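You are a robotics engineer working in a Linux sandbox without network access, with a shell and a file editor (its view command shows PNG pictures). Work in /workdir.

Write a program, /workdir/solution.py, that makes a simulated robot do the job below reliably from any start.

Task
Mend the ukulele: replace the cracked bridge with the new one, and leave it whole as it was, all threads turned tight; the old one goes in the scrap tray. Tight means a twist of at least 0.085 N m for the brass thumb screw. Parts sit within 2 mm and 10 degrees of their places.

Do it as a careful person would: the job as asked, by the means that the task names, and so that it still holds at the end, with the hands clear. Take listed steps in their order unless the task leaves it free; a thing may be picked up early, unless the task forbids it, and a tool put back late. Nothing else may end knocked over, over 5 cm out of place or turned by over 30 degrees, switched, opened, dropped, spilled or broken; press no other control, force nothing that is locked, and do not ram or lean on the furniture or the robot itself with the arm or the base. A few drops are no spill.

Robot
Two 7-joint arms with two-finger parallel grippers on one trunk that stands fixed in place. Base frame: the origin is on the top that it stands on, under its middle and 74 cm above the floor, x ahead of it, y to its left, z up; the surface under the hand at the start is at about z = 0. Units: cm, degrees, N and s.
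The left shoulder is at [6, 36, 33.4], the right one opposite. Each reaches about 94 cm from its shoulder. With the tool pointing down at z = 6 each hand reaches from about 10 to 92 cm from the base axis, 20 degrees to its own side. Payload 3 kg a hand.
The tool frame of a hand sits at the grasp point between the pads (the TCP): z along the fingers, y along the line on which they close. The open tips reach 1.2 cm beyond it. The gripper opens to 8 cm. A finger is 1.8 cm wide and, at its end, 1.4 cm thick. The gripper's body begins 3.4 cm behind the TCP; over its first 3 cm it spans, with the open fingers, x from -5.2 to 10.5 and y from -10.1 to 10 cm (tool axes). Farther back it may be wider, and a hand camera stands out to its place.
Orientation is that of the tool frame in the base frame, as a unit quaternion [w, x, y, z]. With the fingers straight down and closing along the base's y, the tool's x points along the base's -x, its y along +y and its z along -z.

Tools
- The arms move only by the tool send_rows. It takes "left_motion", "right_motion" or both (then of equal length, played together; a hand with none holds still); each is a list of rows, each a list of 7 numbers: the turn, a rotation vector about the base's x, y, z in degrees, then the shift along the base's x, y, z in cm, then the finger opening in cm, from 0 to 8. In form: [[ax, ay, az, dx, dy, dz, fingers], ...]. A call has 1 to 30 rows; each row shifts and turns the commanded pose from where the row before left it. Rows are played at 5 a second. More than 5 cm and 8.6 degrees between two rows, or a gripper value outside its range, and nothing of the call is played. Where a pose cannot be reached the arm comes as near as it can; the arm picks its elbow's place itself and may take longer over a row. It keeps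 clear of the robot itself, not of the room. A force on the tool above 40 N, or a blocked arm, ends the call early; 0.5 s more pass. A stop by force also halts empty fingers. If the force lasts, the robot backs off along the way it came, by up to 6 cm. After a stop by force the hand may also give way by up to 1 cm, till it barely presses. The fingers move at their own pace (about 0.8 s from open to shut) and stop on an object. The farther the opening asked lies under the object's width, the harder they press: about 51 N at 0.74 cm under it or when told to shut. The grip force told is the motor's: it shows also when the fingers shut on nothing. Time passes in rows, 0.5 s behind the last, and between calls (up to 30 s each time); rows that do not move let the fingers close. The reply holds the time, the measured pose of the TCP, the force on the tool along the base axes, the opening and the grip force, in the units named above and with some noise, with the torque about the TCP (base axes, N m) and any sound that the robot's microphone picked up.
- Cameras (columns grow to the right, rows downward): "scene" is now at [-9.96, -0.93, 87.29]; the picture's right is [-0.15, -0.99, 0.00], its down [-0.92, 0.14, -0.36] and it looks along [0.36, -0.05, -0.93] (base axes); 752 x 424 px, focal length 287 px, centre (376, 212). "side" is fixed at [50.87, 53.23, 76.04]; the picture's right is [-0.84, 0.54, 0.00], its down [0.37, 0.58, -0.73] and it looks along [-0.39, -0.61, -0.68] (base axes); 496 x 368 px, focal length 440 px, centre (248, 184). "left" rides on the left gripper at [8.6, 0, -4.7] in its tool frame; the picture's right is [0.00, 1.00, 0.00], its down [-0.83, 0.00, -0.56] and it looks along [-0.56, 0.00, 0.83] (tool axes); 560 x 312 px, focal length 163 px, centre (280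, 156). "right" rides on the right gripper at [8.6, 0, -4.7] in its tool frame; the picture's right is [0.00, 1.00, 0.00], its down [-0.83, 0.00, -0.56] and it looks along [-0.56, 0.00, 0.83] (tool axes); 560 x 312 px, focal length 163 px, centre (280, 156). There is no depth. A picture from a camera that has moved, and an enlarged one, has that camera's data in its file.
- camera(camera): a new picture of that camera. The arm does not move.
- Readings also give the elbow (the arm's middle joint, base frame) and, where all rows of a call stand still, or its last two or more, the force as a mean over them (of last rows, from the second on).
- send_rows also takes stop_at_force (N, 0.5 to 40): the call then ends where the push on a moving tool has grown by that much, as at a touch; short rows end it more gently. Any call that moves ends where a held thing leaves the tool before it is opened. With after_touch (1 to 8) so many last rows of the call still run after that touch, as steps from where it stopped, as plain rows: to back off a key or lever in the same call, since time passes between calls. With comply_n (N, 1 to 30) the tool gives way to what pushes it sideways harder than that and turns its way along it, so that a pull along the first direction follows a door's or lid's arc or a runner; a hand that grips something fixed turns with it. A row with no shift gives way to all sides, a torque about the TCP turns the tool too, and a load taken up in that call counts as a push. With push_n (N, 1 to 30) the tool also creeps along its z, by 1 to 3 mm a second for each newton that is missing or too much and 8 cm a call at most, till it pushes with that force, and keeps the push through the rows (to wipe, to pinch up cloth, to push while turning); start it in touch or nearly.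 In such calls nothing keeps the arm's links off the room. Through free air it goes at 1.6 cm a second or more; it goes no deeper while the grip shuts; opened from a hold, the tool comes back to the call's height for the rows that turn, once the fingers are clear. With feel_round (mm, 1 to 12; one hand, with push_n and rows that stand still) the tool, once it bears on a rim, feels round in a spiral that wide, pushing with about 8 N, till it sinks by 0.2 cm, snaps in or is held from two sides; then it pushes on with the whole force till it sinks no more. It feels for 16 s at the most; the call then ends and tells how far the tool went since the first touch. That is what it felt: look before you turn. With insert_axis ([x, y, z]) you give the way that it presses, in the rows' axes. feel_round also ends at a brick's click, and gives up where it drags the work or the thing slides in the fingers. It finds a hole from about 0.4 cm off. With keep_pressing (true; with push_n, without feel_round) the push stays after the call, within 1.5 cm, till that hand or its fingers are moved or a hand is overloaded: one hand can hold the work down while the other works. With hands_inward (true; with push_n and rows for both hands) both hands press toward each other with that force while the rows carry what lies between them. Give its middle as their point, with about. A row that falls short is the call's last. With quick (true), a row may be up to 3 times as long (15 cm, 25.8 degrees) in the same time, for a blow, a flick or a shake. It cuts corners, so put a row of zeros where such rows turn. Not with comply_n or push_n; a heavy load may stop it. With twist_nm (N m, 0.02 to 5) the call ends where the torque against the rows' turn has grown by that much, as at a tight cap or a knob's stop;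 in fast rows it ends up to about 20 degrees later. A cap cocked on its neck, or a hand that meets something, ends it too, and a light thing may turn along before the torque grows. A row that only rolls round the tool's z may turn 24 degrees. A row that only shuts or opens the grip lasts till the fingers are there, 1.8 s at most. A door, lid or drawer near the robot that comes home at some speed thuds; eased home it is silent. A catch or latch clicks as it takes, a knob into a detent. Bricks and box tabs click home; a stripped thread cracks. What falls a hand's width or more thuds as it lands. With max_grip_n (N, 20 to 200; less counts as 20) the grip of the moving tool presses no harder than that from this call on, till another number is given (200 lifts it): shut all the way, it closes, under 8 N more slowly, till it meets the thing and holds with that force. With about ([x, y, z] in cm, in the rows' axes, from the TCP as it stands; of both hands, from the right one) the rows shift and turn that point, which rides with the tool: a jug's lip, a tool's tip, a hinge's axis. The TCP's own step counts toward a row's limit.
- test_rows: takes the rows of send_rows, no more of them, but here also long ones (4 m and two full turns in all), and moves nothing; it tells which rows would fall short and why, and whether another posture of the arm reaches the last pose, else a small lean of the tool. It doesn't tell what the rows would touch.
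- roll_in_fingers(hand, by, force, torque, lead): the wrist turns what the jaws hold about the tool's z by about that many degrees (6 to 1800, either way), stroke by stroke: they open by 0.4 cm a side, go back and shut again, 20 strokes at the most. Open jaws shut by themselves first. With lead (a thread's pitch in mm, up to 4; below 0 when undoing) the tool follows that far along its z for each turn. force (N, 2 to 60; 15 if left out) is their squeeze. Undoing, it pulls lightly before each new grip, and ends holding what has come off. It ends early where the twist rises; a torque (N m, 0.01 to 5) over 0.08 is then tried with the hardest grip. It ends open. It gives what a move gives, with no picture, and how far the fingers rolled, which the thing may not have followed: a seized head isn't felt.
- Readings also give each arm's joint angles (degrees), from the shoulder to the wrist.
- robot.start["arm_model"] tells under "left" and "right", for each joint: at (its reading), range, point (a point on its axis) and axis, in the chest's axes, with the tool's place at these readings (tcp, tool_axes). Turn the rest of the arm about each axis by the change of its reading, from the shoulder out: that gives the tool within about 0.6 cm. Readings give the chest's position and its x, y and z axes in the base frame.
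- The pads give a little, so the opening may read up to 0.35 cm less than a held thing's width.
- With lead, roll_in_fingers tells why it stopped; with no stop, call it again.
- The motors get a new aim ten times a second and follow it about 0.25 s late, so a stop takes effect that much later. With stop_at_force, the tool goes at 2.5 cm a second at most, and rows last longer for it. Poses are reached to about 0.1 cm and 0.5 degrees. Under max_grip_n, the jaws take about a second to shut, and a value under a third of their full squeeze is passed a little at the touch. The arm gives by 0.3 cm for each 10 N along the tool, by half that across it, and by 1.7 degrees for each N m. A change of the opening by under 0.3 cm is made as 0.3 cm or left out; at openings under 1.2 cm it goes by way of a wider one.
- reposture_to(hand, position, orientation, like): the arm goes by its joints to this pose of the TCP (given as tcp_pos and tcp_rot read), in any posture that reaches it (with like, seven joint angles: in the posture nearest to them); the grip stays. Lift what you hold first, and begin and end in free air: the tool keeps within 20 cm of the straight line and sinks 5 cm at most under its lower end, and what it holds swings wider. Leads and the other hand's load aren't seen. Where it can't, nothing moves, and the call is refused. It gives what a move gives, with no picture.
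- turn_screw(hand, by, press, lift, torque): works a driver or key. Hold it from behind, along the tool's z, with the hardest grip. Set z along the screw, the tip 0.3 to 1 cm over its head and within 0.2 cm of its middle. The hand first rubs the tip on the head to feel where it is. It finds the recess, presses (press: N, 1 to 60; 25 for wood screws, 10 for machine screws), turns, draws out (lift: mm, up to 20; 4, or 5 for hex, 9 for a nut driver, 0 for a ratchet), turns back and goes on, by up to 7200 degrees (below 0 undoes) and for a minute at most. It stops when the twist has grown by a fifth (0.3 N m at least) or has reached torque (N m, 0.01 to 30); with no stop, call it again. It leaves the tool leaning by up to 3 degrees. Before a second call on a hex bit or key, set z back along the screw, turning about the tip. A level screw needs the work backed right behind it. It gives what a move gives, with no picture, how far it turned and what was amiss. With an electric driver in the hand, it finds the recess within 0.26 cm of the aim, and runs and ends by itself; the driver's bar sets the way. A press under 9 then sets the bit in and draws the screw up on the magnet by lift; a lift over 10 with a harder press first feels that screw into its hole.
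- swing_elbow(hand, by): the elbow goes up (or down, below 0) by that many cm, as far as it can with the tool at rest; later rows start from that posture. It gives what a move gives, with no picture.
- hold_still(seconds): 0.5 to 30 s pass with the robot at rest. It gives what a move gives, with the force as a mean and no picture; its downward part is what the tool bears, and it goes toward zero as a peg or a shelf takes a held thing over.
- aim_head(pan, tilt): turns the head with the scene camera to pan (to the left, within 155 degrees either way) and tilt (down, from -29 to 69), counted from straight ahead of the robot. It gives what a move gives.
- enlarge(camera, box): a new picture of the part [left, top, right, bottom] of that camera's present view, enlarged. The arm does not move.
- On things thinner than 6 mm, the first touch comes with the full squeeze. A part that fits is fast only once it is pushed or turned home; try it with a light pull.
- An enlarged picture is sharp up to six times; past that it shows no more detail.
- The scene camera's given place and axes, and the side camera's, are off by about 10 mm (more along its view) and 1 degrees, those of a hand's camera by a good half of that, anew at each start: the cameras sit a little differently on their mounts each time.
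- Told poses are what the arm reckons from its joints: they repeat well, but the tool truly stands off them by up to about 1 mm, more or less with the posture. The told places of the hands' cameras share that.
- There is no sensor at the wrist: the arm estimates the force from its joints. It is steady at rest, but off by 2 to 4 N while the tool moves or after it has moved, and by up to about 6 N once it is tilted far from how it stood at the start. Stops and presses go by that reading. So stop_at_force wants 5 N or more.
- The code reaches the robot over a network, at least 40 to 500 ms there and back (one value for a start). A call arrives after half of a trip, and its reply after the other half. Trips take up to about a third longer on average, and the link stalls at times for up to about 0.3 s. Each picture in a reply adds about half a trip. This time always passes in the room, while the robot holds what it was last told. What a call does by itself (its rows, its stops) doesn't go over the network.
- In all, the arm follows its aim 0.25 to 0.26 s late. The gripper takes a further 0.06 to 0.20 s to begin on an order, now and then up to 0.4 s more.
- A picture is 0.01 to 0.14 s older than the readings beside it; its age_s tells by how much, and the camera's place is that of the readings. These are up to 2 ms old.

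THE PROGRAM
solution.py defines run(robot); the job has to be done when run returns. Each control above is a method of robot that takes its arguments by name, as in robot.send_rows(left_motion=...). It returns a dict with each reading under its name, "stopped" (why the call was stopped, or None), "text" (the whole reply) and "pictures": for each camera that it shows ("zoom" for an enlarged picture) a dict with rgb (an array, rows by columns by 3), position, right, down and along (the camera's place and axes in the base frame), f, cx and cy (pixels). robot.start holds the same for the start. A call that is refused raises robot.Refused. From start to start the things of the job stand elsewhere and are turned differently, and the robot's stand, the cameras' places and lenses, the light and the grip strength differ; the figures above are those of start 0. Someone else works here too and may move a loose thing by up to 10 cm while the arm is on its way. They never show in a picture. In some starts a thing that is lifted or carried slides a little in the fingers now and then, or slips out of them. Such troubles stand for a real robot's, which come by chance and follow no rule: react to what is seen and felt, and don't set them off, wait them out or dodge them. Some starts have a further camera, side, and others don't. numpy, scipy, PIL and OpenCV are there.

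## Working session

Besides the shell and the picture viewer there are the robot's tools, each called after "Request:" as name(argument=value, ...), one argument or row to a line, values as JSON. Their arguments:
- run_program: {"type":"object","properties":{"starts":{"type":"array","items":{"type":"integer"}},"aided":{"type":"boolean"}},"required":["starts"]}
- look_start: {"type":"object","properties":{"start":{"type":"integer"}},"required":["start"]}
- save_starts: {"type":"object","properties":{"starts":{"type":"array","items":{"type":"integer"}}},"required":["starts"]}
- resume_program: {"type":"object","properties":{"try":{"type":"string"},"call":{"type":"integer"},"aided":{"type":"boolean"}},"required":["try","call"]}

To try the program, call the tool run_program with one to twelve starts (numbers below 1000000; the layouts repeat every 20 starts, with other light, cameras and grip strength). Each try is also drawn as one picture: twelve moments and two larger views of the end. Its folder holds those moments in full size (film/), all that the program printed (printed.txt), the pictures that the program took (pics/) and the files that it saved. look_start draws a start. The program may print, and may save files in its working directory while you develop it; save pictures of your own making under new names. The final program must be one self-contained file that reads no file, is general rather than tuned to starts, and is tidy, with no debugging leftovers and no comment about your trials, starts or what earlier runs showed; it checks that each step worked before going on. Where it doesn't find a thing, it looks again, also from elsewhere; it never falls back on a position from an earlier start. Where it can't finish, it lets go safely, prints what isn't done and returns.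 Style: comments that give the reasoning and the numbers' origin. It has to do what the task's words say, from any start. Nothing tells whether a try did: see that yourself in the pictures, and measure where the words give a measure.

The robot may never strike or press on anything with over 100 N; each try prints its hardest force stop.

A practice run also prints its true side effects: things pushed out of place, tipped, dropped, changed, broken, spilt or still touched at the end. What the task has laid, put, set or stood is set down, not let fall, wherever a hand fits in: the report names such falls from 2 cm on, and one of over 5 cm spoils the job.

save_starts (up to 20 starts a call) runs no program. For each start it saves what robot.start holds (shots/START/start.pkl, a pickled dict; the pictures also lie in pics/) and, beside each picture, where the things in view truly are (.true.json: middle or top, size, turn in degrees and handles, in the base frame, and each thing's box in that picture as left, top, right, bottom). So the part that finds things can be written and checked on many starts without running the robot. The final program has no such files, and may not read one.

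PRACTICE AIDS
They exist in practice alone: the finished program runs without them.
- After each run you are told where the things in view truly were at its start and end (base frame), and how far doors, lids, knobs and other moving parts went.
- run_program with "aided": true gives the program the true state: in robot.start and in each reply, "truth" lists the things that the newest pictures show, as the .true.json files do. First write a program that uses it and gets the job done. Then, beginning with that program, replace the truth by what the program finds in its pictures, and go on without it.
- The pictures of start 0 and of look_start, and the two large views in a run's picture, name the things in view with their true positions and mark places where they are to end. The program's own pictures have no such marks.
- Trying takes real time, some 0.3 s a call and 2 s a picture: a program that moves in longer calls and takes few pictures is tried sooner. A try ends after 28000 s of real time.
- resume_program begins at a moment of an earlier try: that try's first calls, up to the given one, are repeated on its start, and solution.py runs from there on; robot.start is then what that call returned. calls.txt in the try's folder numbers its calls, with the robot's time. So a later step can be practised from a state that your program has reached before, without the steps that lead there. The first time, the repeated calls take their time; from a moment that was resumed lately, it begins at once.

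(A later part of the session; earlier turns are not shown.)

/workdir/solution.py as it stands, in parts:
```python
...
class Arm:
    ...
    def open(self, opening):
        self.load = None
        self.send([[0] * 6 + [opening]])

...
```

```bash
cd /workdir && sed -n 420,900p solution.py
```

```text
            stopped = self.call("send_rows", **{self.name + "_motion": some}, **options)
            if stopped:
                return stopped
        return None

    def middle_yaw(self, point):
        """The hand's yaw with the last joint in mid-range; it turns 164 degrees either way."""
        x, y, _ = point - self.shoulder
        return np.degrees(np.arctan2(y, x)) - 45 * self.side

    def angles(self, pose):
        """A tool pose as the yaw that the wrist would have, then its tilt as a rotation vector."""
        yaw = nearest(Pose(pose.p, pose.R * down(0).inv()).yaw, self.middle_yaw(pose.p), 360)
        return np.r_[yaw, (pose.R * down(yaw).inv()).as_rotvec(degrees=True)]

    def strain(self, pose):
        """How far the wrist would be from mid-range."""
        return abs(self.angles(pose)[0] - self.middle_yaw(pose.p))

    def leeway(self, pose):
        """How far the hand would be from coming too near the robot itself.

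        By test_rows, flange and wrist keep 16 cm from the other arm's column, the ends of the
        hand's body 11 and the camera 12; from the slim mast they keep 7 cm less. The wrist also
        stays ahead of the mast, which the forearm has to pass.
        """
        points = pose.apply(HAND_CORNERS)[:, :2]
        column, mast = (np.linalg.norm(points - (x, y), axis=1) for x, y in ((6, -36 * self.side), (0, 0)))
        return min(*np.minimum(column, mast + 7) - (16, 16, 11, 11, 11, 11, 12), points[0, 0] - abs(points[0, 1]) / 4)

    def way(self, goals, step, twist=8):
        """Poses from the present one through the goals; the wrist never turns past its stop."""
        poses = [self.pose]
        for goal in goals:
            start = poses[-1]
            a, b = self.angles(start), self.angles(goal)
            n = int(1 + max(np.linalg.norm(goal.p - start.p) / step,
                            (abs(b[0] - a[0]) + np.linalg.norm(b[1:] - a[1:])) / twist))
            for t in np.arange(1, n + 1) / n:
                yaw, *tilt = a + t * (b - a)
                poses.append(Pose(start.p + t * (goal.p - start.p), turn(tilt) * down(yaw)))
        return poses

    def rows(self, poses):
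        return [[*(b.R * a.R.inv()).as_rotvec(degrees=True), *(b.p - a.p), self.opening]
                for a, b in zip(poses, poses[1:])]

    def shortfall(self, *goals):
        """Why the arm cannot go through these poses; empty if it can."""
        ways = (self.way(goals, 4 * coarse, 8 * coarse) for coarse in (1, 1.3, 1.7, 2.5, 4, 10))
        rows = np.array(self.rows(next(way for way in ways if len(way) <= 31))).tolist()
        text = self.robot.test_rows(**{self.name + "_motion": rows})["text"]
        return "" if "every row is in reach" in text else text

    def move(self, *goals, step=4.0):
        """Move through free air and come to rest, so that a picture may follow.

        The rows start from the measured pose, so each move also takes out the last one's error.
        """
        stopped = self.send(self.rows(self.way(goals, step)) + [[0] * 6 + [self.opening]])
        if stopped or np.linalg.norm(goals[-1].p - self.pose.p) > 1.5:
            raise Failed(f"the {self.name} arm did not get through ({stopped or 'out of reach'})")

    def feel(self, goal, step=0.15, force=TOUCH):
        """Move until a touch; tells how far above the goal the hand is then."""
        touched = self.send(self.rows(self.way([goal], step)) + [[0] * 6 + [self.opening]], stop_at_force=force)
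        left = self.pose.p[2] - goal.p[2]
        if 0.15 < left < 0.5 and not touched:       # take back a push that was too light to count as one
            self.send([[0, 0, 0, 0, 0, left, self.opening]])
        return left

    def shut(self, force):
        self.send([[0] * 7], max_grip_n=force)

    def open(self, opening):
        self.load = None
        self.send([[0] * 6 + [opening]])

    def pose_of(self, joints):
        model = self.robot.start["arm_model"][self.name]
        pose = Pose(np.array(model["tcp"], float), Rotation.from_matrix(np.transpose(model["tool_axes"])))
        for i in reversed(range(7)):
            point = np.array(model["point"][i])
            swing = turn(np.array(model["axis"][i]) * (joints[i] - model["at"][i]))
            pose = Pose(point - swing.apply(point), swing) * pose
        return pose.moved(self.readings["chest position"])

    def take_posture(self, joints, halvings=2):
        """Go by the joints; where the robot finds no way in one go, go there in halves."""
        goal = self.pose_of(joints)
        try:
            stopped = self.call("reposture_to", hand=self.name, position=goal.p.tolist(),
                                orientation=np.roll(goal.R.as_quat(), 1).tolist(), like=list(joints))
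        except self.robot.Refused:
            if not halvings:
                raise
            for part_way in (np.mean([joints, self.readings[self.name + "_joint angles"]], axis=0).tolist(), joints):
                self.take_posture(part_way, halvings - 1)
            return
        if stopped:
            raise Failed(f"the {self.name} arm did not get through ({stopped})")

    def look(self, point, radius):
        """A hand camera picture of the ball round this point."""
        first = View(self.robot.start["pictures"][self.name], self.camera_error)
        box = zoom_box(first, (self.first_pose * self.pose.inv()).apply(point), radius)
        picture = self.robot.enlarge(camera=self.name, box=box)["pictures"]["zoom"]
        return View(picture, self.camera_error, self.pose, self.width)


def zoom_box(view, point, radius):
    """The part of a view that shows a ball, enlarged no more than the six times that stay sharp."""
    size = np.array(view.rgb.shape[1::-1])
    pixels = view.project(point + np.vstack([ring(radius, 0, n=12)[:, :3], min(radius, 2) * Z]))
    low, high = np.clip(pixels.min(axis=0), 0, size), np.clip(pixels.max(axis=0), 0, size)
    half = size / 2 * max(1 / 6, *(high - low) / size)
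    middle = np.clip((low + high) / 2, half, size - half)
    return [int(round(v)) for v in (*(middle - half), *(middle + half))]


# -------------------------------------------------------------------------------------- obstacles

class Prism(namedtuple("Prism", "pose hx hy rounding top")):
    """An upright obstacle: a rectangle grown by a rounding."""

    def distance(self, points):
        out = np.abs(self.pose.inv().apply(points)[:, :2]) - (self.hx, self.hy)
        aside = np.linalg.norm(np.maximum(out, 0), axis=1) + np.minimum(out.max(axis=1), 0) - self.rounding
        return np.maximum(aside, points[:, 2] - self.top)


class Tent(namedtuple("Tent", "pose")):
    """A leaflet, 42 long, 19.3 deep and 26.5 high; it is seen from afar, hence 1.2 cm to spare."""

    def distance(self, points):
        x, y, z = self.pose.inv().apply(points).T
        return np.maximum(np.abs(y) - 21, 0.94 * np.abs(x - 9.65) + 0.342 * (z - 26.5)) - 1.2


def ukulele_prisms(pose):
    """Lower bout, upper bout, fretboard, head, the cradle's board and pegs; the neck points along -y."""
    return [Prism(pose * level((x, y, 0)), *size) for x, y, *size in (
        (0, 1, 0, 0, 8.8, DECK_Z), (0, -10.5, 1.8, 0, 4.5, DECK_Z), (0, -21, 2.3, 11, 0, 6.8),
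        (0, -36, 3.6, 5, 0, 7.2), (0, -2.2, 10, 13.8, 0, BOARD_Z),
        (7.9, 8.3, 0, 0, 1, 4.2), (-7.9, 8.3, 0, 0, 1, 4.2), (7.7, -6.4, 0, 0, 1, 4.2), (-7.7, -6.4, 0, 0, 1, 4.2))]


def tray_prisms(pose):
    return ([Prism(pose * level((x, 0, 0)), 0.2, 5, 0, TRAY_RIM_Z) for x in (3.7, -3.7)]
            + [Prism(pose * level((0, y, 0)), 4, 0.2, 0, TRAY_RIM_Z) for y in (4.7, -4.7)])


# The mast and the arms' feet. The robot keeps its hands clear of them, but not what they carry.
TRUNK = [Prism(level((0, 0, 0)), 0.5, 0, 6, 80)] + [Prism(level((3, y, 0)), 3, 0, 8.5, 40) for y in (36, -36)]


# The hand without its fingers, in the tool frame: body, the box on its back, camera, last link.
HAND = np.vstack([grid((-2, 0, 2), np.linspace(-10.2, 10.2, 17), -3.5),
                  grid((-3.1, 3.1), np.linspace(-10.2, 10.2, 9), (-7, -11.5, -15)),
                  grid(-5.5, (-1.7, 1.7), (-5, -8.9)),
                  grid(8.6, (-1.5, 1.5), -4.7), grid((4, 6, 10, 11.4), (-1.5, 1.5), (-5.4, -9))]
                 + [ring(r, z, n=12)[:, :3] for r, z in ((4.5, -15), (6, -20), (6, -25), (6, -30))])
HAND_CORNERS = np.vstack([-21 * Z, -12 * Z, grid((-2, 2), (-10, 10), -6), (10.5, 0, -7)])


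def hand_points(arm, pose, opening):
    fingers = [grid((-0.9, 0.9), np.outer((1, -1), opening / 2 + np.array([0, thick])).ravel(), z)
               for z, thick in ((1.2, 1.4), (-1, 1.5), (-2.6, 2.6))]
    inward = at(arm.shoulder - pose.p, 0) / gap(arm.shoulder, pose.p)
    wrist = pose.apply(HAND[-36:]) + 9 * inward
    return np.vstack([pose.apply(np.vstack([HAND] + fingers)), wrist])


def clearance(points, obstacles):
    return min(points[:, 2].min(), *(obstacle.distance(points).min() for obstacle in obstacles))


# ------------------------------------------------------------------------------------------ parts

Grip = namedtuple("Grip", "pose opening width")       # the tool in the part's frame

# The fingertips reach 1.2 cm past the TCP; these heights keep them 2 to 3 mm over what is below.
SCREW_GRIP_Z, STRAP_GRIP_Z, SADDLE_GRIP_Z = 1.42, 1.5, 1.85
SCREW_GRIPS = [Grip(Pose(SCREW_GRIP_Z * Z, down(yaw)), 3.0, 1.4) for yaw in (75, 90, 60, 105, 45, 120, 0, -60, -120)]
# A toppled screw is taken across its head; next to something, by its ends with the pads' edge.
TOPPLED_GRIPS = [Grip(Pose(np.array([x, y, 1.45 + lean / 100]), down(yaw + half, lean)), width + 0.8, width)
                 for lean in (0, 12)
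                 for x, y, yaw, width in ((0, 0, 0, 1.4), (-0.5, 0.5, 90, 2.05), (-0.5, -0.5, 90, 2.05))
                 for half in (0, 180)]
# The strap is taken in its middle; in a cramped place, the hand leans and takes it nearer an end.
PLATE_GRIPS = [Grip(Pose(np.array([x, 0, STRAP_GRIP_Z + min(abs(lean), 45 - lean) / 80]), down(yaw, lean)), 4.2, 2.2)
               for x in (0, 2.2, -2.2) for lean in (0, 15, -15, 30, 45) for yaw in (0, 180)]
# The saddle is taken by its faces if there is room for the hand, else by its ends.
BRIDGE_GRIPS = [Grip(Pose((SADDLE_GRIP_Z + abs(lean) / 100) * Z, down(yaw + half, lean)), width + 2, width)
                for lean in (0, 20, -12) for yaw, width in ((0, 0.5), (90, 3.6)) for half in (0, 180)]
# A bridge that has slid down the cone leaves little room: the barely open pads take the saddle's top with their edge.
NARROW_GRIPS = [Grip(Pose(np.array([end, 0, 1.6]), down(yaw + half, lean)) * level((x, 0, -0.45)), width + 0.6, width)
                for end, yaw, width in [(x, 0, 0.5) for x in (0, 1.3, -1.3)] + [(0, a, 3.6) for a in (90, 78, 102)]
                for x in (0, 0.8, -0.8) for lean in (0, 15, -15, 30, -30) for half in (0, 180)]


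# Colour tests. They get a colour divided by that of the bench next to it, which takes out light, shade and cast.
def is_pale_wood(c):
    return c[1] > 1.1 and 0.7 < c[2] / c[0] < 1.35


def is_dark(c):
    return c[1] < 0.8


def is_red(c):
    return c[0] > 1.35 * c[1] and c[2] > c[1]


def is_grey(c):
    return c[2] > 1.1 * c[0]


def is_white(c):
    return is_grey(c) and c[2] > 1.4


class Part:
    """Something to handle: pose is where it was last seen, held where it sits in the tool frame."""

    def __init__(self, name, shape, colour=None, patch=None, grips=(), force=30, foot=0.0):
        self.name, self.shape, self.grips, self.force = name, shape, grips, force
        self.colour, self.patch = colour, patch             # a colour test and where it applies
        self.foot = foot                                    # its origin's height when it lies on the bench
        self.pose = self.held = self.grip = None
        self.lost_at = None                                 # where it slipped out of the fingers
        # For wide searches: an outline, and the yaws to try it at.
        self.rough, self.turns = (DISC, [0 * Z]) if shape is PLATE else (shape, yaws(90, 36 / shape.radius))


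CARRY_Z = 13            # even a plate that has swung by 25 degrees in the fingers passes over the ukulele
# Least support of a match. Other things reach 0.3; merely confirming a known place takes less.
SEEN, CONFIRMED = 0.5, 0.38


class Bench:
    """Knows where things are, finds them again and takes the hands to them."""

    def __init__(self, robot):
        self.robot = robot
        readings = dict(robot.start)
        self.left, self.right = Arm(robot, "left", readings), Arm(robot, "right", readings)
        self.arm = None                 # the one that is out; the other stays parked
        self.head_error = np.zeros(6)
        self.ukulele, self.leaflets = None, []
        self.plate = Part("cover plate", PLATE, is_grey, ring(6.1, 0), PLATE_GRIPS, 40, PLATE_DEPTH)
        self.new = Part("new bridge", BRIDGE, is_pale_wood, ring(1.3, 0.4), BRIDGE_GRIPS)
        self.old = Part("cracked bridge", BRIDGE, is_dark, ring(1.3, 0.4), BRIDGE_GRIPS)
        self.stand = Part("screw stand", STAND, is_pale_wood, ring(1, STAND_Z))
        self.tray = Part("scrap tray", TRAY, is_red, frame(3.4, 4.4, 1.5, 1))
        self.screws = {side: Part("thumb screw", HEAD, grips=SCREW_GRIPS) for side in (1, -1)}
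        self.stray = Part("fallen thumb screw", TOPPLED, grips=TOPPLED_GRIPS, force=20)

    @property
    def parts(self):
        return [self.plate, self.new, self.old, self.stand, self.tray, *self.screws.values()]

    @property
    def load(self):
        return self.arm and self.arm.load

    # ---- head camera

    def overviews(self):
        """Pictures of the bench with both arms away: straight on, then from other head angles."""
        for pan, tilt in ((0, 65), (20, 60), (-20, 69)):
            self.use(None)
            self.robot.aim_head(pan=pan, tilt=tilt)
            self.robot.hold_still(seconds=0.5)
            wide = View(self.robot.camera(camera="scene")["pictures"]["scene"], self.head_error)
            rows, columns = wide.rgb.shape[:2]
            yield wide, self.head_view([columns // 4, rows // 4, 3 * columns // 4, 3 * rows // 4])

    def head_view(self, box):
        return View(self.robot.enlarge(camera="scene", box=box)["pictures"]["zoom"], self.head_error)

    def find_ukulele(self):
        """The plate's holes give the ukulele's place and axis, the dark fretboard its direction."""
        for _, view in self.overviews():
            for rim in view.sweep(DISC, level(view.lift(view.centre, PLATE_Z)), 40, 0.3, yaws(0, 1))[:4]:
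                match = view.best(PLATE, rim, 0.45, 0.15, yaws(90, 3), LEVEL)
                if match.support > SEEN:
                    middle = view.lift(view.project(match.pose.p), PLATE_Z)
                    neck = line((1, -12, 0.4), (1, -30, 0.4), 0.3)[:, :3]
                    self.ukulele = min((level(middle, match.pose.yaw + half) for half in (0, 180)),
                                       key=lambda pose: view.colour(pose.apply(neck))[1])
                    self.plate.pose = self.ukulele
                    return view, match.pose
        raise Failed("the ukulele is not in sight")

    def find_leaflets(self, wide):
        """Leaflets stand beyond the ukulele; from end to end they are whiter than the bench before them."""
        self.leaflets = []
        strips = [line((0, y - 4, 0), (0, y + 4, 0), 0.5)[:, :3] for y in (-16, 0, 16)]
        for guess in wide.sweep(LEAFLET, level(at(self.ukulele.p + (15, 15, 0), 0)), 45, 0.7, yaws(24, 2))[:60]:
            if guess.p[0] < self.ukulele.p[0] or any(gap(guess.p, other.p) < 25 for other in self.leaflets):
                continue
            pose, support, *_ = wide.fit(LEAFLET, guess, LYING, 1.0)
            tints = [wide.colour(pose.apply(strip + (0.5, 0, 1.2))) / wide.colour(pose.apply(strip - 1.5 * X))
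                     for strip in strips]
            if support > SEEN and all(map(is_white, tints)):
                self.leaflets.append(pose)

    def candidates(self, part, view, radius):
        """Where the part may lie, by outline and colour; not what the leaflets only picture."""
        start = level(at((part.pose or self.ukulele).p, part.foot))
        around = ring(part.shape.radius + 1.5, 0)[:, :3]
        taken = [other.pose.p for other in self.parts if other.pose and other.shape is part.shape and other is not part]
        edges = view.redness() if part is self.tray else view
        for guess in edges.sweep(part.rough, start, radius, 0.3, part.turns)[:400]:
            sight = np.linspace(guess.p, view.eye, 30)
            if (all(gap(guess.p, p) > 1.5 for p in taken)
                    and part.colour(view.colour(guess.apply(part.patch[:, :3])) / view.colour(guess.apply(around)))
                    and all(Tent(pose).distance(sight).min() > 0 for pose in self.leaflets)):
                taken.append(guess.p)
                yield guess

    def spot(self, part, view, zoom, radius):
        """Enlarge the likeliest places, one by one, until the part is found."""
        for guess in islice(self.candidates(part, view, radius), 5):
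            seen = self.see(part.shape, guess, 1.0, 90, view=zoom(guess.p, part.shape.radius + 2))
            if seen:    # every part looks the same after half a turn
                part.pose = level(seen.p, nearest(seen.yaw, (part.pose or seen).yaw, 180))
                return True
        return False

    def survey(self, *parts):
        """Find these parts and the leaflets with the head camera; gives its wide view."""
        for wide, middle in self.overviews():
            self.find_leaflets(wide)

            def zoom(point, radius):
                return self.head_view(zoom_box(wide, point, radius))

            parts = [part for part in parts if not self.spot(part, middle, zoom, 40)]
            parts = [part for part in parts if not (part.pose and self.spot(part, zoom(part.pose.p, 22), zoom, 15))]
            if not parts:
                return wide
        raise Failed(f"the {parts[0].name} is not in sight")

    def find(self, part):
        """Look for a part that is not where it was: round about with the hand, then with the head."""
        if not part.colour:
            raise Failed(f"the {part.name} is not where it was")
        arm = self.arm or self.left
        self.use(arm)
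        if part.lost_at or part.pose.p[2] > part.foot + 0.2:
            part.pose = part.lost_at = part.lost_at or part.pose
            found = any(self.find_fallen(part, swing) for swing in (0, 110, -110))
        else:
            found = self.spot(part, arm.look(part.pose.p, part.shape.radius + 11), arm.look, 11)
        if not found:
            self.survey(part)

    def find_fallen(self, part, swing):
        """A fallen part may lie flat on the bench, or askew at any height up to the ukulele's deck."""
        arm, middle = self.arm, at(part.pose.p, 3)
        self.go_over(middle, (16, 21), swing)
        view, matches = arm.look(middle, part.shape.radius + 11), []
        if self.spot(part, view, arm.look, 11):
            return True
        disc = DISC if part is self.plate else BRIDGE_DISC
        tilts = [0 * Z, *ring(20, 0, n=6)[:, :3], *ring(38, 0, n=10)[:, :3]]
        twists = [(turn(tilt) * turn(yaw)).as_rotvec(degrees=True) for tilt in tilts for yaw in part.turns]
        for ground in (BOARD_Z, 2, 3.5, SEAT_Z, DECK_Z):
            first, *others = view.sweep(disc, level(at(middle, ground + part.foot)), 9, 0.25, tilts[:7]) or [part.pose]
            for guess in (first, *islice((other for other in others if gap(other.p, first.p) > 1), 1)):
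                close = arm.look(guess.p, part.shape.radius + 1.5)
                rough = close.best(part.rough, level(guess.p), 1.0, 0.15, twists, FREE).pose
                matches.append(close.best(part.shape, rough, 0.5, 0.1, rough.R.apply(yaws(90, 3)), FREE))
        pose, support, *_ = max(matches, key=lambda m: m.support)
        if support > SEEN:
            part.pose = pose * level(0 * Z, 180 * (abs((part.pose.inv() * pose).yaw) > 90))
        return support > SEEN

    # ---- hand cameras

    def go_over(self, point, heights, swing):
        """Get a view from above, with the open hand turned by as much of swing as it can be."""
        yaw = self.arm.middle_yaw(point)
        goals = [Pose(point + z * Z, down(yaw + k * swing)) for z in heights for k in (1, 0.7, 0.4)]
        self.approach(goals, 0, openings=[8.0] * len(goals), needed=False)

    def see(self, shape, guess, radius=0.6, swing=0, freedom=LYING, view=None):
        """Measure a shape within radius and swing degrees of a guess; None if it is not there."""
        view = view or self.arm.look(guess.p, shape.radius + radius)
        view = view.redness() if shape is TRAY else view
        swing = 0 if shape is HEAD else swing
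        step = np.clip(radius / 7, 0.06, 0.4 if shape is TRAY else 0.2)
        match = view.best(shape, guess, radius, step, yaws(swing, min(10, 80 * step / shape.radius)), freedom)
        # Half of the tray's outline also matches when it is shifted along a side.
        least = 0.65 if shape is TRAY else SEEN if radius > 2 or swing > 45 else CONFIRMED
        return match.pose if match.support > least else None

    def calibrate(self, arm):
        """Find how the camera really sits on the hand: one plate must explain four pictures.

        Both yaw and place differ between them; with the yaw alone, a turn of the camera about the
        tool could not be told from a turn of the plate.
        """
        self.use(arm)
        shots = []
        for aside, z, swing in ((0, 21, 0), (-5, 14, 70), (0, 12, 0), (5, 14, -70)):
            point = at(self.ukulele.p + aside * Y, z)
            self.approach([Pose(point, down(arm.middle_yaw(point) + k * swing)) for k in (1, 0.7, 0.4)], 0)
            view = arm.look(self.ukulele.p, PLATE.radius + (1 if shots else 4))
            match = max((view.best(PLATE, self.ukulele.moved(dz * Z), 4, 0.2, yaws(2, 2), FREE)
                         for dz in (-1.4, -0.7, 0, 0.7, 1.4)), key=lambda m: m.support)
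            if match.support < SEEN:
                raise Failed(f"the {arm.name} hand's camera does not see the cover plate")
            self.ukulele = level(at(match.pose.p, PLATE_Z), match.pose.yaw)
            shots.append((view.picture, match))

        def misses(v):
            plate = level(at(v[6:], PLATE_Z), v[8])
            return np.concatenate([((View(picture, v[:6]).project(plate.apply(m.points)) - m.pixels)
                                    * m.normals).sum(axis=1) for picture, m in shots])

        v = least_squares(misses, np.r_[np.zeros(6), self.ukulele.p[:2], self.ukulele.yaw],
                          loss="soft_l1", f_scale=0.4).x
        arm.camera_error = v[:6]
        self.plate.pose = self.ukulele = level(at(v[6:], PLATE_Z), v[8])

    # ---- getting about

    def use(self, arm):
        """Park the arm that is out and bring out this one (or none)."""
        if self.arm is not arm:
            if self.load:
                raise Failed(f"the {self.load.name} is still in the hand")
            if self.arm:
                self.withdraw()
                self.arm.take_posture(PARKED)
            self.arm = arm
            if arm:
                arm.take_posture(READY)

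    def withdraw(self):
        """Go up to READY, which also undoes the drift of the elbow."""
        ready = self.arm.pose_of(READY)
        self.arm.move(*self.route(ready.at_height(36)) or [self.arm.pose.at_height(36)])
        self.arm.take_posture(READY)

    def obstacles(self, but=None):
        things = ukulele_prisms(self.ukulele) + [Tent(pose) for pose in self.leaflets]
        if self.tray.pose:
            things += tray_prisms(self.tray.pose)
        for part, hx, hy, rounding, top in (
                (self.stand, 1.6, 3.5, 0, STAND_Z), (self.plate, 0, 0, 6.8, 0), (self.plate, 3.4, 1.1, 0, 1.4),
                (self.new, 0, 0, 2, 1.6), (self.old, 0, 0, 2, 1.6), *((s, 0, 0, 0.7, 1) for s in self.screws.values())):
            if part.pose and part is not but and part is not self.load:
                things.append(Prism(level(part.pose.p, part.pose.yaw), hx, hy, rounding, part.pose.p[2] + top))
        return things

    def route(self, hover, *then):
        """Poses up, across and down to hover that are clear and in reach, as is what comes then.

        Low ways come first, so that nothing has far to fall; a bow leads round the mast.
        """
        arm, things = self.arm, self.obstacles()
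        for z, bow in ((CARRY_Z, 0), (CARRY_Z, 7), (CARRY_Z, 18), (20, 0), (20, 7), (36, 0)):
            start, end = (pose.at_height(max(z, pose.p[2])) for pose in (arm.pose, hover))
            yaw, *tilt = (arm.angles(start) + arm.angles(end)) / 2
            way = [start, Pose((start.p + end.p) / 2 + bow * X, turn(tilt) * down(yaw)), end, hover]
            room = [self.room_aloft(pose, things) for pose in [start] + arm.way(way, 2.0) if pose.p[2] > CARRY_Z - 0.5]
            if min(room) < min(0, room[0] - 0.3):       # a way may lead out of a tight spot, but not into one
                continue
            trouble = arm.shortfall(*way, *then)
            if not trouble:
                return way
            if "no clear posture" in trouble:
                break
        return None

    def room_aloft(self, pose, things):
        room = clearance(hand_points(self.arm, pose, self.arm.opening), things)
```

```bash
cd /workdir && sed -n 900,1220p solution.py
```

```text
        room = clearance(hand_points(self.arm, pose, self.arm.opening), things)
        if self.load:
            room = min(room, clearance((pose * self.load.held).apply(self.load.shape.edges[:, :3]), things + TRUNK))
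        return room

    def approach(self, goals, back, part=None, openings=None, needed=True):
        """Go to back cm above the first goal that has room and is in reach; tells which it is."""
        arm, things = self.arm, self.obstacles(but=part)
        openings = openings or [arm.opening] * len(goals)
        roomy = list(islice((i for i, goal in enumerate(goals) if self.has_room(goal, openings[i], things)), 80))
        for fresh in (False, True):
            if fresh and roomy:
                self.withdraw()
            for i in roomy:
                way = self.route(goals[i].moved(back * Z), goals[i])
                if way:
                    arm.opening = openings[i]
                    arm.move(*way)
                    return i
        if needed:
            raise Failed(f"the {arm.name} hand cannot get to {np.round(goals[0].p)}")
        return None

    def has_room(self, goal, opening, things):
        """The fingers are placed by sight and may come close; the rest of the hand keeps 3.5 mm."""
        points = hand_points(self.arm, goal, opening)
        near = np.linalg.norm(points - goal.p, axis=1) < 4.5
        points[np.linalg.norm((points - self.ukulele.p)[:, :2], axis=1) < 5.8, 2] += 2      # the well is hollow
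        return (self.arm.strain(goal) < 150
                and clearance(points[~near], things) > 0.35 and clearance(points[near], things) > 0.05)

    # ---- picking up and setting down

    def pick(self, part, arms, last_look=1.5):
        """Grip a loose part. It is measured anew at each stage, as it may have been moved."""
        for _ in range(6):
            grip = self.hover_over(part, arms)
            arm = self.arm
            for back, doubt in ((last_look, 1.5), (0, 0.4)):
                seen = self.see(part.shape, part.pose, doubt, 10, FREE if part.lost_at and part.pose.tilt else LYING)
                there = seen and gap(seen.p, part.pose.p) < doubt and abs((part.pose.inv() * seen).yaw) < 12
                part.pose = seen or part.pose
                goal = part.pose * grip.pose
                if not (there and self.has_room(goal, grip.opening, self.obstacles(but=part))):
                    break
                if arm.feel(goal.moved(back * Z), step=0.2 + 0.15 * back, force=8) > 0.25:
                    break
            else:
                arm.shut(part.force)
                if -0.3 < arm.width - grip.width < 0.15:
                    part.grip, part.held, part.lost_at = grip, arm.pose.inv() * part.pose, None
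                    arm.load = part
                    return
                arm.open(grip.opening)
            arm.move(arm.pose.moved(3 * Z))
            if not seen:
                self.find(part)
        raise Failed(f"the {part.name} could not be picked up")

    def hover_over(self, part, arms):
        choice = part.grips + (NARROW_GRIPS if part.lost_at and part.shape is BRIDGE else [])
        for arm in arms:
            self.use(arm)
            # Cramped grips come last. Of each pair, the one with the wrist nearer mid-range comes first.
            grips = [grip for _, grip in sorted(enumerate(choice), key=lambda g: (
                -min(1.5, arm.leeway(part.pose * g[1].pose)), g[0] // 2, arm.strain(part.pose * g[1].pose)))]
            i = self.approach([part.pose * grip.pose for grip in grips], 5, part,
                              [grip.opening for grip in grips], needed=False)
            if i is not None:
                return grips[i]
        raise Failed(f"no hand can get at the {part.name}")

    def measure_load(self, shape):
        """See how the part sits in the fingers, where it may have slid or swung; tells whether it shows."""
        arm, part = self.arm, self.arm.load
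        guess = arm.pose * part.held
        view = arm.look(guess.p, shape.radius + 0.6)
        x, y, z = arm.pose.R.as_matrix().T
        match = view.best(shape, guess, 1.0, 0.07, [a * y for a in range(-28, 29, 4)], FREE, plane=(x, z))
        unmoved = view.fit(shape, guess, LYING, 0.15)
        if unmoved.support > max(CONFIRMED, match.support - 0.04):
            part.held = arm.pose.inv() * unmoved.pose
        elif match.support > CONFIRMED:
            # One picture tells depth to 2 mm only. So long as the pinched point is seen along the
            # same ray as before, its depth is left as the grip gave it.
            pinched = arm.pose.apply(0.7 * Z)
            shift = (match.pose * guess.inv()).apply(pinched) - pinched
            ray = (pinched - view.eye) / np.linalg.norm(pinched - view.eye)
            depth = ray * (shift @ ray)
            stayed = np.linalg.norm(shift - depth) < 0.1 and np.linalg.norm(depth) < 0.25
            part.held = arm.pose.inv() * match.pose.moved(-depth * stayed)
        return max(unmoved.support, match.support) > CONFIRMED

    def set_down(self, place):
        """Lower the load onto a place until it touches; tells how far above the place it stays."""
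        arm = self.arm
        goal = place * arm.load.held.inv()
        return arm.feel(goal.moved(-0.25 * Z), step=0.1) - 0.25

    def settle(self, place):
        """Set the load into its seat. If it lands on the rim, circle it there under a light push."""
        arm = self.arm
        if self.set_down(place) > 0.1:
            goal, start = place * self.load.held.inv(), arm.pose
            circles = ring(0.2, 0, n=24, arc=(0, 1080))[:, :3]
            circles[:, 2] = np.linspace(start.p[2] - goal.p[2] - 0.05, -0.05, 24)
            arm.send(arm.rows([start, *map(goal.moved, circles), goal, goal.moved(0.12 * Z)]), stop_at_force=18)
            return self.set_down(place) < 0.22      # the lowest rim, the bridge's ring, is 0.3 high
        return True

    def line_up(self, place, height):
        """Hold the load straight over its place. Coming down in steps works off the joints' slack."""
        held = self.load.held
        goal, now = place * held.inv(), self.arm.pose * held
        if now.tilt > 2:        # it has swung in the fingers: level it before it sinks
            self.arm.feel(place.at_height(now.p[2]) * held.inv(), step=0.5, force=10)
        for extra in (0.36, 0.24, 0.12, 0):
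            self.arm.feel(goal.moved((height + extra) * Z), step=0.5, force=10)
            if extra < 0.3 and gap(self.arm.pose.p, goal.p) < 0.025:
                break

    def let_go(self, back=5.0):
        arm, part = self.arm, self.arm.load
        part.pose = arm.pose * part.held
        arm.open(part.grip.width + 0.8)
        arm.move(arm.pose.moved(back * Z), step=1.5)

    def lay_down(self, places):
        """Set the load on the first place in reach. If it has swung in the fingers, the hand leans to
        level it; where there is no room for that, it is pressed flat in a slack grip.
        """
        arm, part = self.arm, self.load
        place = places[self.approach([place * part.grip.pose for place in places], 5)]
        if not (self.measure_load(part.shape) and self.can_place(place)):
            part.held = part.grip.pose.inv()
        self.line_up(place, 1.4)
        if self.set_down(place) > 0.5:
            arm.shut(20)
            arm.feel(place * part.held.inv(), force=20)
        self.let_go()

    def can_place(self, place, but=None):
        goal = place * self.load.held.inv()
        return self.has_room(goal, self.arm.width + 0.8, self.obstacles(but)) and not self.arm.shortfall(goal)


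# ---------------------------------------------------------------------------------------- the job

THREAD = 0.52           # a screw stands this far above its seat when it is off its thread
LEAD = 0.08 / 360       # cm per degree
TIGHT = 0.085           # N m
HARDEST = 200           # as a limit on the grip, this lifts the limit
ROLL = 23.9             # a row that only rolls may turn 24 degrees
STROKE_OPENING = 2.0    # frees the 1.4 cm head, and the fingers still pass the fretboard's end
# Where to try next if a screw lands on the rim of its hole, which has about 0.6 mm of play.
NUDGES = [np.array([x, y, 0]) for x, y in ((0, 0), (0, 0), (0.07, 0), (-0.07, 0), (0, 0.07), (0, -0.07))]


class Job(Bench):
    rests = ()          # where the cover plate can be laid down

    def steps(self):
        return [("park the arms", self.clear_the_view),
                ("find the ukulele", self.get_bearings),
                ("find the loose things", lambda: self.survey(self.stand, self.tray, self.new)),
                ("find the screws", self.find_screws),
                ("undo the tail screw", lambda: self.undo_screw(1)),
                ("put the tail screw in the stand", lambda: self.stow_screw(1)),
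                ("undo the neck screw", lambda: self.undo_screw(-1)),
                ("put the neck screw in the stand", lambda: self.stow_screw(-1)),
                ("take off the cover plate", self.take_off_plate),
                ("put the cracked bridge in the scrap tray", self.scrap_old_bridge),
                ("seat the new bridge", self.seat_new_bridge),
                ("put the cover plate on", self.put_on_plate),
                # Both screws are started before either is tight, so that the plate can still settle.
                ("put the neck screw in", lambda: self.fetch_screw(-1)),
                ("start the neck screw", lambda: self.start_screw(-1)),
                ("put the tail screw in", lambda: self.fetch_screw(1)),
                ("start the tail screw", lambda: self.start_screw(1)),
                ("tighten the tail screw", lambda: self.tighten(1)),
                ("tighten the neck screw", lambda: self.tighten(-1))]

    def attempt(self, name, step):
        """Every step begins by looking at how things stand, so one that goes wrong is simply redone."""
        for _ in range(4):
            try:
                if self.arm and not self.load and self.arm.width < 1.6:     # still shut, maybe on a screw
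                    self.arm.open(STROKE_OPENING)
                step()
                return True
            except (Failed, self.robot.Refused) as trouble:
                print(f"Could not {name}: {trouble}")
        return False

    def stand_back(self):
        """Put whatever is still held back where it was taken from, and park."""
        if self.load:
            places = [self.load.pose or self.stray.pose] + [rest.at_height(self.load.foot) for rest in self.rests]
            self.lay_down(places)
        self.use(None)

    def clear_the_view(self):
        for arm in (self.left, self.right):
            arm.opening = 3.0
            # The hands begin over the leaflets and near the wall; reposturing swings wide and may sink.
            arm.move(arm.pose.at_height(max(38, arm.pose.p[2])), Pose(np.array([36, 26 * arm.side, 48]), down(0)))
        for arm in (self.left, self.right):
            arm.take_posture(PARKED)

    def get_bearings(self):
        view, seen = self.find_ukulele()
        self.calibrate(self.left)
        self.head_error[:3] += (self.ukulele.p - seen.p) @ view.axes

    # ---- screws

    def ear(self, side):
        return self.ukulele * level((0, side * EAR, 0), 90 - 90 * side)

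    def find_screws(self):
        self.calibrate(self.right)
        for side, screw in self.screws.items():
            screw.pose = level(self.ear(side).p)

    def screw_tool(self, side, z, swing=0.0):
        """The hand on a screw; at no swing its fingers close across the ukulele."""
        return Pose(at(self.screws[side].pose.p, z), down(self.ukulele.yaw + 90 + swing))

    def screw_height(self, side):
        """Measure a screw in its ear; tells how far its head is above the plate."""
        screw = self.screws[side]
        self.arm.move(self.arm.pose.at_height(10), self.screw_tool(side, 10, -70))
        seen = self.see(HEAD, screw.pose, 0.8, freedom=LEVEL)
        if not seen or gap(seen.p, self.ear(side).p) > 0.8:
            raise Failed("a thumb screw is not in its ear")
        screw.pose = level(seen.p)
        return seen.p[2] - PLATE_Z

    def go_to_screw(self, side):
        self.use(self.right)
        self.approach([self.screw_tool(side, 10, -70)], 0, openings=[STROKE_OPENING])

    def spin(self, side, height, degrees, rows=6, force=25):
        """Turn a screw in strokes of so many rows, anticlockwise if degrees is above 0.

        Long strokes swing the fingers over the fretboard (6.65 high), so they grip higher up.
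        """
        arm, roll = self.arm, np.sign(degrees) * ROLL
        stroke = ([[0] * 7] + [[0, 0, roll, 0, 0, 0, 0]] * rows
                  + [[0] * 6 + [STROKE_OPENING]] + [[0, 0, -roll, 0, 0, 0, STROKE_OPENING]] * rows)
        for done in np.arange(0, degrees, 2 * rows * roll):
            z = PLATE_Z + np.clip(height + done * LEAD, 0, THREAD) + SCREW_GRIP_Z
            start = self.screw_tool(side, max(z, 7.98) if rows > 4 else z, -rows * roll / 2)
            if done == 0:
                arm.move(start.moved(1.2 * Z))
                if arm.feel(start, step=0.3, force=8) > 0.3:
                    raise Failed("the fingers do not get down round a thumb screw")
            elif abs(arm.pose.p[2] - start.p[2]) > 0.08:
                arm.move(start)
            if arm.send(2 * stroke, max_grip_n=force):
                raise Failed("the hand met something while turning a thumb screw")

    def undo_screw(self, side):
        self.go_to_screw(side)
        height = self.screw_height(side)
        self.spin(side, height, 180, rows=4, force=HARDEST)
        self.spin(side, height + 0.04, max(0, THREAD - 0.04 - height) / LEAD + 360)
        if self.screw_height(side) < THREAD - 0.1:
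            raise Failed("a thumb screw does not come undone")

    def take_screw(self, side):
        """Get a loose screw into the right hand. One that has slipped may stand in either of its holes."""
        screw = self.screws[side]
        for hole in (screw.pose, self.ear(side).moved(THREAD * Z), self.stand_hole(side)):
            if hole and not self.load:
                screw.pose = level(hole.p)
                self.hover_over(screw, [self.right])
                if self.see(HEAD, screw.pose, 0.8):
                    self.pick(screw, [self.right])
                    self.lift_out(1.4)
        if self.load is not screw:
            screw.pose = None
            self.take_stray()
            self.right_screw(screw)

    def take_stray(self):
        """Get a toppled screw into an upright grip across its head, by way of an open place if need be."""
        stray, upright = self.stray, TOPPLED_GRIPS[:2]
        for _ in range(3):
            if not self.load:
                stray.pose = self.find_stray()
                self.pick(stray, [self.right, self.left], last_look=4.5)    # lower down, the ukulele may hide it
            if self.arm is self.right and any(stray.grip is grip for grip in upright):
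                return
            things = self.obstacles()
            places = [level(spot, yaw) for spot in self.stand.pose.apply(grid((6, 9, -6, 12), (4, 1, -3), 0))
                      if all(thing.distance(spot[None]) > 1 for thing in things) for yaw in range(0, 360, 30)]
            self.lay_down([place for place in places for grip in upright if self.right.strain(place * grip.pose) < 90
                           and self.has_room(place * grip.pose, 3.5, things)] + [stray.pose])
        raise Failed("a fallen thumb screw cannot be stood up")

    def find_stray(self):
        """Find a toppled screw: the head camera shows what is brass, the hand's whether that is it."""
        things, others = self.obstacles(), [screw.pose.p for screw in self.screws.values() if screw.pose]

        def on_ground(point, doubt):
            return abs(clearance(point[None], things)) < doubt and gap(point, self.ear(1).p) < 25

        for _, view in self.overviews():
            spots = [[view.lift(pixel, z + 0.7) - 0.7 * Z for z in (0, BOARD_Z, STAND_Z, DECK_Z, PLATE_Z)]
                     for pixel in view.brass_spots() if all(gap(view.lift(pixel, p[2] + 0.7), p) > 1.2 for p in others)]
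            for spot in islice(filter(None, ([p for p in spot if on_ground(p, 0.8)] for spot in spots)), 3):
                self.use(self.right)
                for swing in (0, 110, -110):
                    self.go_over(spot[0], (13, 18), swing)
                    found = [self.right.look(p, 3.5).best(TOPPLED, level(p), 1.5, 0.1, yaws(180, 10), LYING)
                             for p in spot]
                    match = max(found, key=lambda m: m.support * on_ground(m.pose.p, 0.3))
                    if match.support < 0.3 or not on_ground(match.pose.p, 0.3):
                        break
                    if match.support > SEEN:
```

```bash
cd /workdir && sed -n 1220,1510p solution.py
```

```text
                    if match.support > SEEN:
                        return match.pose
        raise Failed("a fallen thumb screw is not in sight")

    def right_screw(self, screw):
        """Stand a screw up in a slack grip: its tip stays against the stand's side while the head swings over it.

        A lean of the hand gives the first 25 degrees, where the tip would only be pushed back.
        """
        arm, stray = self.arm, self.stray
        pinch = stray.held.apply(0.7 * Z)
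        walls = [self.stand.pose * level((x, y, STAND_Z - 0.5), yaw)
                 for x, y, yaw in ((1.6, 0, 0), (-1.6, 0, 180), (0, 3.5, 90), (0, -3.5, -90))]

        def tool(wall, lean, angle, away=0.0):
            hand, swing = turn(-lean * Y) * stray.grip.pose.R, turn(-angle * Y)
            head = swing.apply((SHANK + 0.5) * X) + (0.2 * np.sin(np.radians(angle)) + away) * X
            return wall * Pose(head - hand.apply(pinch), hand)

        walls.sort(key=lambda wall: arm.strain(tool(wall, 0, 0)))
        wall = walls[self.approach([tool(wall, 25, 25, 0.4) for wall in walls], 2, self.stand)]
        for lean, first, last in ((25, 25, 90), (0, 65, 105)):      # past upright, as the pads let it slide by 4 mm
            arm.feel(tool(wall, lean, first, 0.4), step=0.4, force=10)
            arc = [tool(wall, lean, angle) for angle in range(first, last + 1, 5)]
            arm.send(arm.rows([arm.pose, *arc]), stop_at_force=25)
            arm.move(tool(wall, lean, 90, 1.2))
        screw.grip = SCREW_GRIPS[0]
        screw.held = Pose(pinch + 0.5 * Z, screw.grip.pose.R.inv())
        arm.load = screw
        arm.shut(screw.force)

    def stow_screw(self, side):
        screw = self.screws[side]
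        self.take_screw(side)
        self.over_hole(self.stand_hole(side), 5)
        self.stand.pose = self.see(STAND, self.stand.pose, 1.4, 3) or self.stand.pose
        self.insert_screw(HOLE, self.stand_hole(side), 0)
        self.let_go()
        seen = self.see(HEAD, level(at(screw.pose.p, STAND_Z)))
        if not seen:
            raise Failed("a thumb screw does not stand in the stand")
        screw.pose = level(seen.p)

    def lift_out(self, height):
        """Draw the load out of its seat, gently, so that it cannot take the ukulele along."""
        if self.arm.feel(self.arm.pose.moved(height * Z), step=0.25, force=10) < -0.4:
            name = self.load.name
            self.let_go()
            raise Failed(f"the {name} does not come out")

    def stand_hole(self, side):
        """The first screw goes into the far hole, so that the second is not carried past it."""
        holes = sorted((self.stand.pose.apply((0, y, STAND_Z)) for y in (STAND_HOLE, -STAND_HOLE)),
                       key=lambda hole: gap(hole, self.ukulele.p))
        return level(holes[side > 0])

    def over_hole(self, hole, height):
        self.approach([Pose(hole.p + SCREW_GRIP_Z * Z, down(yaw)) for yaw in (90, 75, 105, 60, 120, 45)], height)

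    def insert_screw(self, shape, hole, proud):
        """Put the held screw into a hole, until its head is proud cm above it."""
        arm, screw = self.arm, self.arm.load
        for nudge in NUDGES:
            arm.move(Pose(hole.p + (SHANK + 0.8 + SCREW_GRIP_Z) * Z, arm.pose.R), step=1.0)
            self.measure_load(SCREW)
            view = arm.look(hole.p, shape.radius + 0.5)
            hole = self.see(shape, hole, 0.5, view=view)
            if not hole:
                raise Failed("the hole for a thumb screw is not in sight")
            offset = thread_offset(view, hole.p) if shape is EAR_HOLE else 0 * Z
            place = level(hole.p + offset + nudge + proud * Z, (arm.pose * screw.held).yaw)
            self.line_up(place.moved(-0.6 * offset), SHANK - proud + 0.2)
            left = self.set_down(place.moved(-0.6 * offset))
            if left > 0.2:      # the tip stands in the ear, on the wood: it draws the plate over the thread
                arm.feel((place * screw.held.inv()).at_height(arm.pose.p[2]), step=0.05, force=10)
                left = self.set_down(place)
            if left < 0.2:
                return
        raise Failed("a thumb screw does not go into its hole")

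    def fetch_screw(self, side):
        screw = self.screws[side]
        self.take_screw(side)
        self.over_hole(self.ear(side), 2.5)
        self.insert_screw(EAR_HOLE, self.ear(side), THREAD)
        screw.pose = level((self.arm.pose * screw.held).p)
        self.arm.send([[0, 0, -ROLL, 0, 0, 0, 0]] * 3)
        self.arm.open(STROKE_OPENING)

    def start_screw(self, side):
        self.spin(side, self.screw_height(side), -1400)
        if self.screw_height(side) > THREAD - 0.15:
            raise Failed("a thumb screw does not take its thread")

    def tighten(self, side):
        """Run the screw down, then turn it with the hardest grip: that slips at about 0.2 N m,
        which is well over what is asked and does the thread no harm.
        """
        self.go_to_screw(side)
        height = self.screw_height(side)
        self.spin(side, height, -max(height, 0.01) / LEAD)
        self.spin(side, 0, -380, rows=4, force=HARDEST)
        tight = any(self.bears_twist(side, swing) for swing in (15, 5, -5))
        if self.screw_height(side) > 0.1 or not tight:
            raise Failed("a thumb screw does not get tight")

    def bears_twist(self, side, swing):
        """Whether the twist passes TIGHT before the screw turns; 0.03 N m more for the reading's noise."""
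        arm = self.arm
        start = self.screw_tool(side, PLATE_Z + SCREW_GRIP_Z, swing)
        arm.move(start)
        arm.shut(HARDEST)
        stopped = arm.send([[0, 0, -4, 0, 0, 0, 0]] * 4, twist_nm=TIGHT + 0.03)
        turned = np.degrees((arm.pose.R * start.R.inv()).magnitude())
        arm.open(STROKE_OPENING)
        return bool(stopped) and turned < 4

    # ---- cover plate

    def resting_places(self):
        """Where the plate can lie: clear of all known things, and on bare bench near the screw stand.

        Other things show as edges of over 25 % contrast. A hard shadow does too, so a few cm of
        such edge only count against a place.
        """
        wide = self.survey(self.new, self.tray)
        view = self.head_view(zoom_box(wide, self.stand.pose.p, 28))
        bench = at(self.stand.pose.p, 0) + grid(*[np.arange(-32, 32, 0.25)] * 2, 0).reshape(256, 256, 3)
        a, b, total = np.moveaxis(sample(view.edges(1.0), view.project(bench)), -1, 0)
        edges = (np.hypot(a, b) > 0.93 * total) | ~view.shows(bench)
        footprint = cv2.getStructuringElement(cv2.MORPH_ELLIPSE, (61, 61))
        clutter = cv2.filter2D(edges / 8, -1, footprint)[::4, ::4]          # in cm: an edge is two cells wide
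        spots = sorted(zip(bench[::4, ::4][clutter < 8], clutter[clutter < 8]),
                       key=lambda spot: gap(spot[0], self.stand.pose.p) + 2 * spot[1])
        things = self.obstacles(but=self.plate) + TRUNK + [Prism(self.new.pose, 0, 0, 4.5, 2)]
        rim = np.vstack(PLATE_RIM + [ring(3, 0, n=8)])[:, :3] - PLATE_DEPTH * Z
        # A hand can lean only along the strap, so that had best point at the gap before the mast.
        places = [level(at(spot, PLATE_DEPTH), yaw) for yaw in (-65, -90, -115) for spot, _ in spots[:200]]
        places = [place for place in places if all(thing.distance(place.apply(rim)).min() > 0.8 for thing in things)]
        if not places:
            raise Failed("there is no room to lay the cover plate down")
        return places

    def take_off_plate(self):
        if not self.load:
            self.rests = self.rests or self.resting_places()
            self.pick(self.plate, [self.right])
            self.lift_out(1.2)
        self.rest_plate()

    def rest_plate(self):
        self.lay_down(self.rests)
        seen = self.see(PLATE, self.plate.pose.at_height(PLATE_DEPTH), 1.5, 10)
        if not seen:
            raise Failed("the cover plate does not lie on the bench")
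        self.plate.pose = seen

    def measure_well(self, tool):
        """Measure the open ukulele from above, with the hand turned as it will work there."""
        self.approach([tool], 0)
        seen = self.see(WELL, self.ukulele, 0.8, 3) or self.see(WELL, self.ukulele, 4, 10)
        if not seen:
            raise Failed("the ukulele's well is not in sight")
        self.ukulele = seen

    def lower_plate(self):
        """Bring the held plate into the well, the way round that it was; tells whether it went in."""
        plate, place = self.plate, self.ukulele
        if plate.grip.pose.p[0]:        # held near an end, it sags too much
            return False
        for _ in range(3):
            if self.approach([place * plate.held.inv()], 3.5, self.new, needed=False) is None:
                break
            if not (self.measure_load(PLATE) and self.can_place(place, but=self.new)):
                break
            self.line_up(place, 0.8)
            if self.settle(place):
                return True
        return False

    def put_on_plate(self):
        plate = self.plate
        for _ in range(3):
            if not self.load:
                self.pick(plate, [self.right, self.left])
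            if self.lower_plate():
                break
            self.rest_plate()       # for a fresh grip
            self.measure_well(Pose(at(self.ukulele.p, 14), down(self.ukulele.yaw + 180)))
        else:
            raise Failed("the cover plate does not go into the well")
        self.let_go()
        seen = self.see(PLATE, self.ukulele, 0.6, 3, FREE)
        if not seen or seen.tilt > 1.5 or seen.p[2] > PLATE_Z + 0.12:
            raise Failed("the cover plate does not sit in the well")
        plate.pose = self.ukulele = level(at(seen.p, PLATE_Z), seen.yaw)

    # ---- bridges

    def seat(self):
        return self.ukulele.at_height(SEAT_Z)

    def in_tray(self, pose):
        return in_box(self.tray.pose.inv().apply(pose.p), (-3.5, -4.5, -1), (3.5, 4.5, TRAY_RIM_Z - 0.5))

    def tray_goals(self):
        """Tool poses that stand the held bridge in the tray, the easiest first.

        The tray lies between the ukulele's neck and the other arm's column, so the hand may have to lean.
        """
        arm, held, tray = self.arm, self.old.held, self.tray.pose
        middle, goals = arm.middle_yaw(tray.p), []
        for tilt in [0 * Z] + [axis for angle in (7, 14, 19, 24, 30) for axis in ring(angle, 0, n=28)[:, :3]]:
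            for swing in range(-130, 131, 10):
                rotation = turn(tilt) * down(middle + swing)
                slant = np.sin(np.radians(Pose(held.p, rotation * held.R).tilt))
                for spot in tray.apply(grid((-1, 0, 0.6, 1.2), (-2.1, 0, 2.1), TRAY_FLOOR_Z + 2 * slant)):
                    goal = Pose(spot - rotation.apply(held.p), rotation)
                    cramped = max(0, 1.5 - arm.leeway(goal))
                    goals.append((np.linalg.norm(tilt) + 25 * cramped + abs(swing) / 8 + gap(spot, tray.p), goal))
        return [goal for _, goal in sorted(goals, key=lambda g: g[0])]

    def scrap_old_bridge(self):
        old = self.old
        if not old.pose:
            self.use(self.left)
            self.measure_well(Pose(at(self.ukulele.p, 14), down(self.ukulele.yaw + 180)))
            old.pose = self.seat()
        if not self.load and (old.lost_at or self.in_tray(old.pose)):
            self.find(old)
            if self.in_tray(old.pose):
                return
        if not self.load:
            self.pick(old, [self.left])
            self.lift_out(0.8)
        arm = self.arm
        for _ in range(4):
            goals = self.tray_goals()
            goal = goals[self.approach(goals, 10)]
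            held = old.held
            self.measure_load(BRIDGE)
            seen = self.see(TRAY, self.tray.pose, 1.5, 6) or self.see(TRAY, self.tray.pose, 12, 90)
            if not seen:
                raise Failed("the scrap tray is not in sight")
            before, self.tray.pose = self.tray.pose, seen
            if gap(before.p, seen.p) < 0.25 and np.linalg.norm(held.p - old.held.p) < 0.25:
                break
        arm.feel(goal.moved(1.2 * Z), step=0.5, force=9)
        left = arm.feel(goal.moved(-0.4 * Z))
        if left > 1.4:
            raise Failed("the hand does not get down into the scrap tray")
        self.let_go(10)
        seen = self.see(BRIDGE, level(at(old.pose.p, TRAY_FLOOR_Z), old.pose.yaw), 2, 30)
        if not (seen and self.in_tray(seen)):
            raise Failed("the cracked bridge does not stand in the scrap tray")
        old.pose = seen

    def seat_new_bridge(self):
        new = self.new
        if not self.load:
            self.pick(new, [self.right, self.left])
        arm = self.arm
        half = min((level(0 * Z, yaw) for yaw in (0, 180)), key=lambda h: arm.strain(self.seat() * h * new.held.inv()))
        for _ in range(5):
            self.measure_well((self.seat() * half * new.held.inv()).moved(7 * Z))
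            place = self.seat() * half
            arm.move((place * new.held.inv()).moved(1.6 * Z), step=1.5)
            self.measure_load(BRIDGE)
            self.line_up(place, 0.5)
            if self.settle(place):
                break
        else:
            raise Failed("the new bridge does not go into its ring")
        self.let_go(7)
        view = arm.look(self.ukulele.p, WELL.radius + 0.6)
        self.ukulele = self.see(WELL, self.ukulele, 0.6, 2, view=view) or self.ukulele
        seen = self.see(BRIDGE, self.seat(), 0.6, 10)
        new.pose = seen or new.pose
        if not (seen and gap(seen.p, self.ukulele.p) < 0.15 and abs((self.ukulele.inv() * seen).yaw) < 6):
            raise Failed("the new bridge does not sit in its ring")


def run(robot):
    job = Job(robot)
    steps = job.steps()
    for number, (name, step) in enumerate(steps):
        if not job.attempt(name, step):
            print("Not done:", "; ".join(name for name, _ in steps[number:]))
            break
    job.attempt("get the hands clear", job.stand_back)
```

```bash
cd /workdir && python3 - <<'E'
import ast,re
src=open('solution.py').read()
t=ast.parse(src)
names=set()
for n in ast.walk(t):
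    if isinstance(n,(ast.FunctionDef,ast.ClassDef)): names.add(n.name)
    if isinstance(n,ast.Name) and isinstance(n.ctx,ast.Store): names.add(n.id)
    if isinstance(n,ast.Attribute) and isinstance(n.ctx,ast.Store): names.add(n.attr)
    if isinstance(n,ast.alias): names.add(n.asname or n.name)
    if isinstance(n,ast.arg): names.add(n.arg)
for n in sorted(names):
    c=len(re.findall(r'\b'+re.escape(n)+r'\b',src))
    if c<2: print('unused',n)
# unused locals per function
for f in ast.walk(t):
    if isinstance(f,ast.FunctionDef):
        st={n.id for n in ast.walk(f) if isinstance(n,ast.Name) and isinstance(n.ctx,ast.Store)}|{a.arg for a in f.args.args}
        ld={n.id for n in ast.walk(f) if isinstance(n,ast.Name) and isinstance(n.ctx,ast.Load)}
        u=st-ld-{'_','self'}
        if u: print(f.name,u)
E
grep -n -i -E "trial|start [0-9]|earlier|debug|truth|open\(['\"]|pickle|imwrite|\bruns?\b" solution.py
```

```text
unused __mul__
unused run
1315:        """Run the screw down, then turn it with the hardest grip: that slips at about 0.2 N m,
1502:def run(robot):
```

```bash
cd /workdir && cp solution.py dev/sol_037.py
```

```text
(no output)
```

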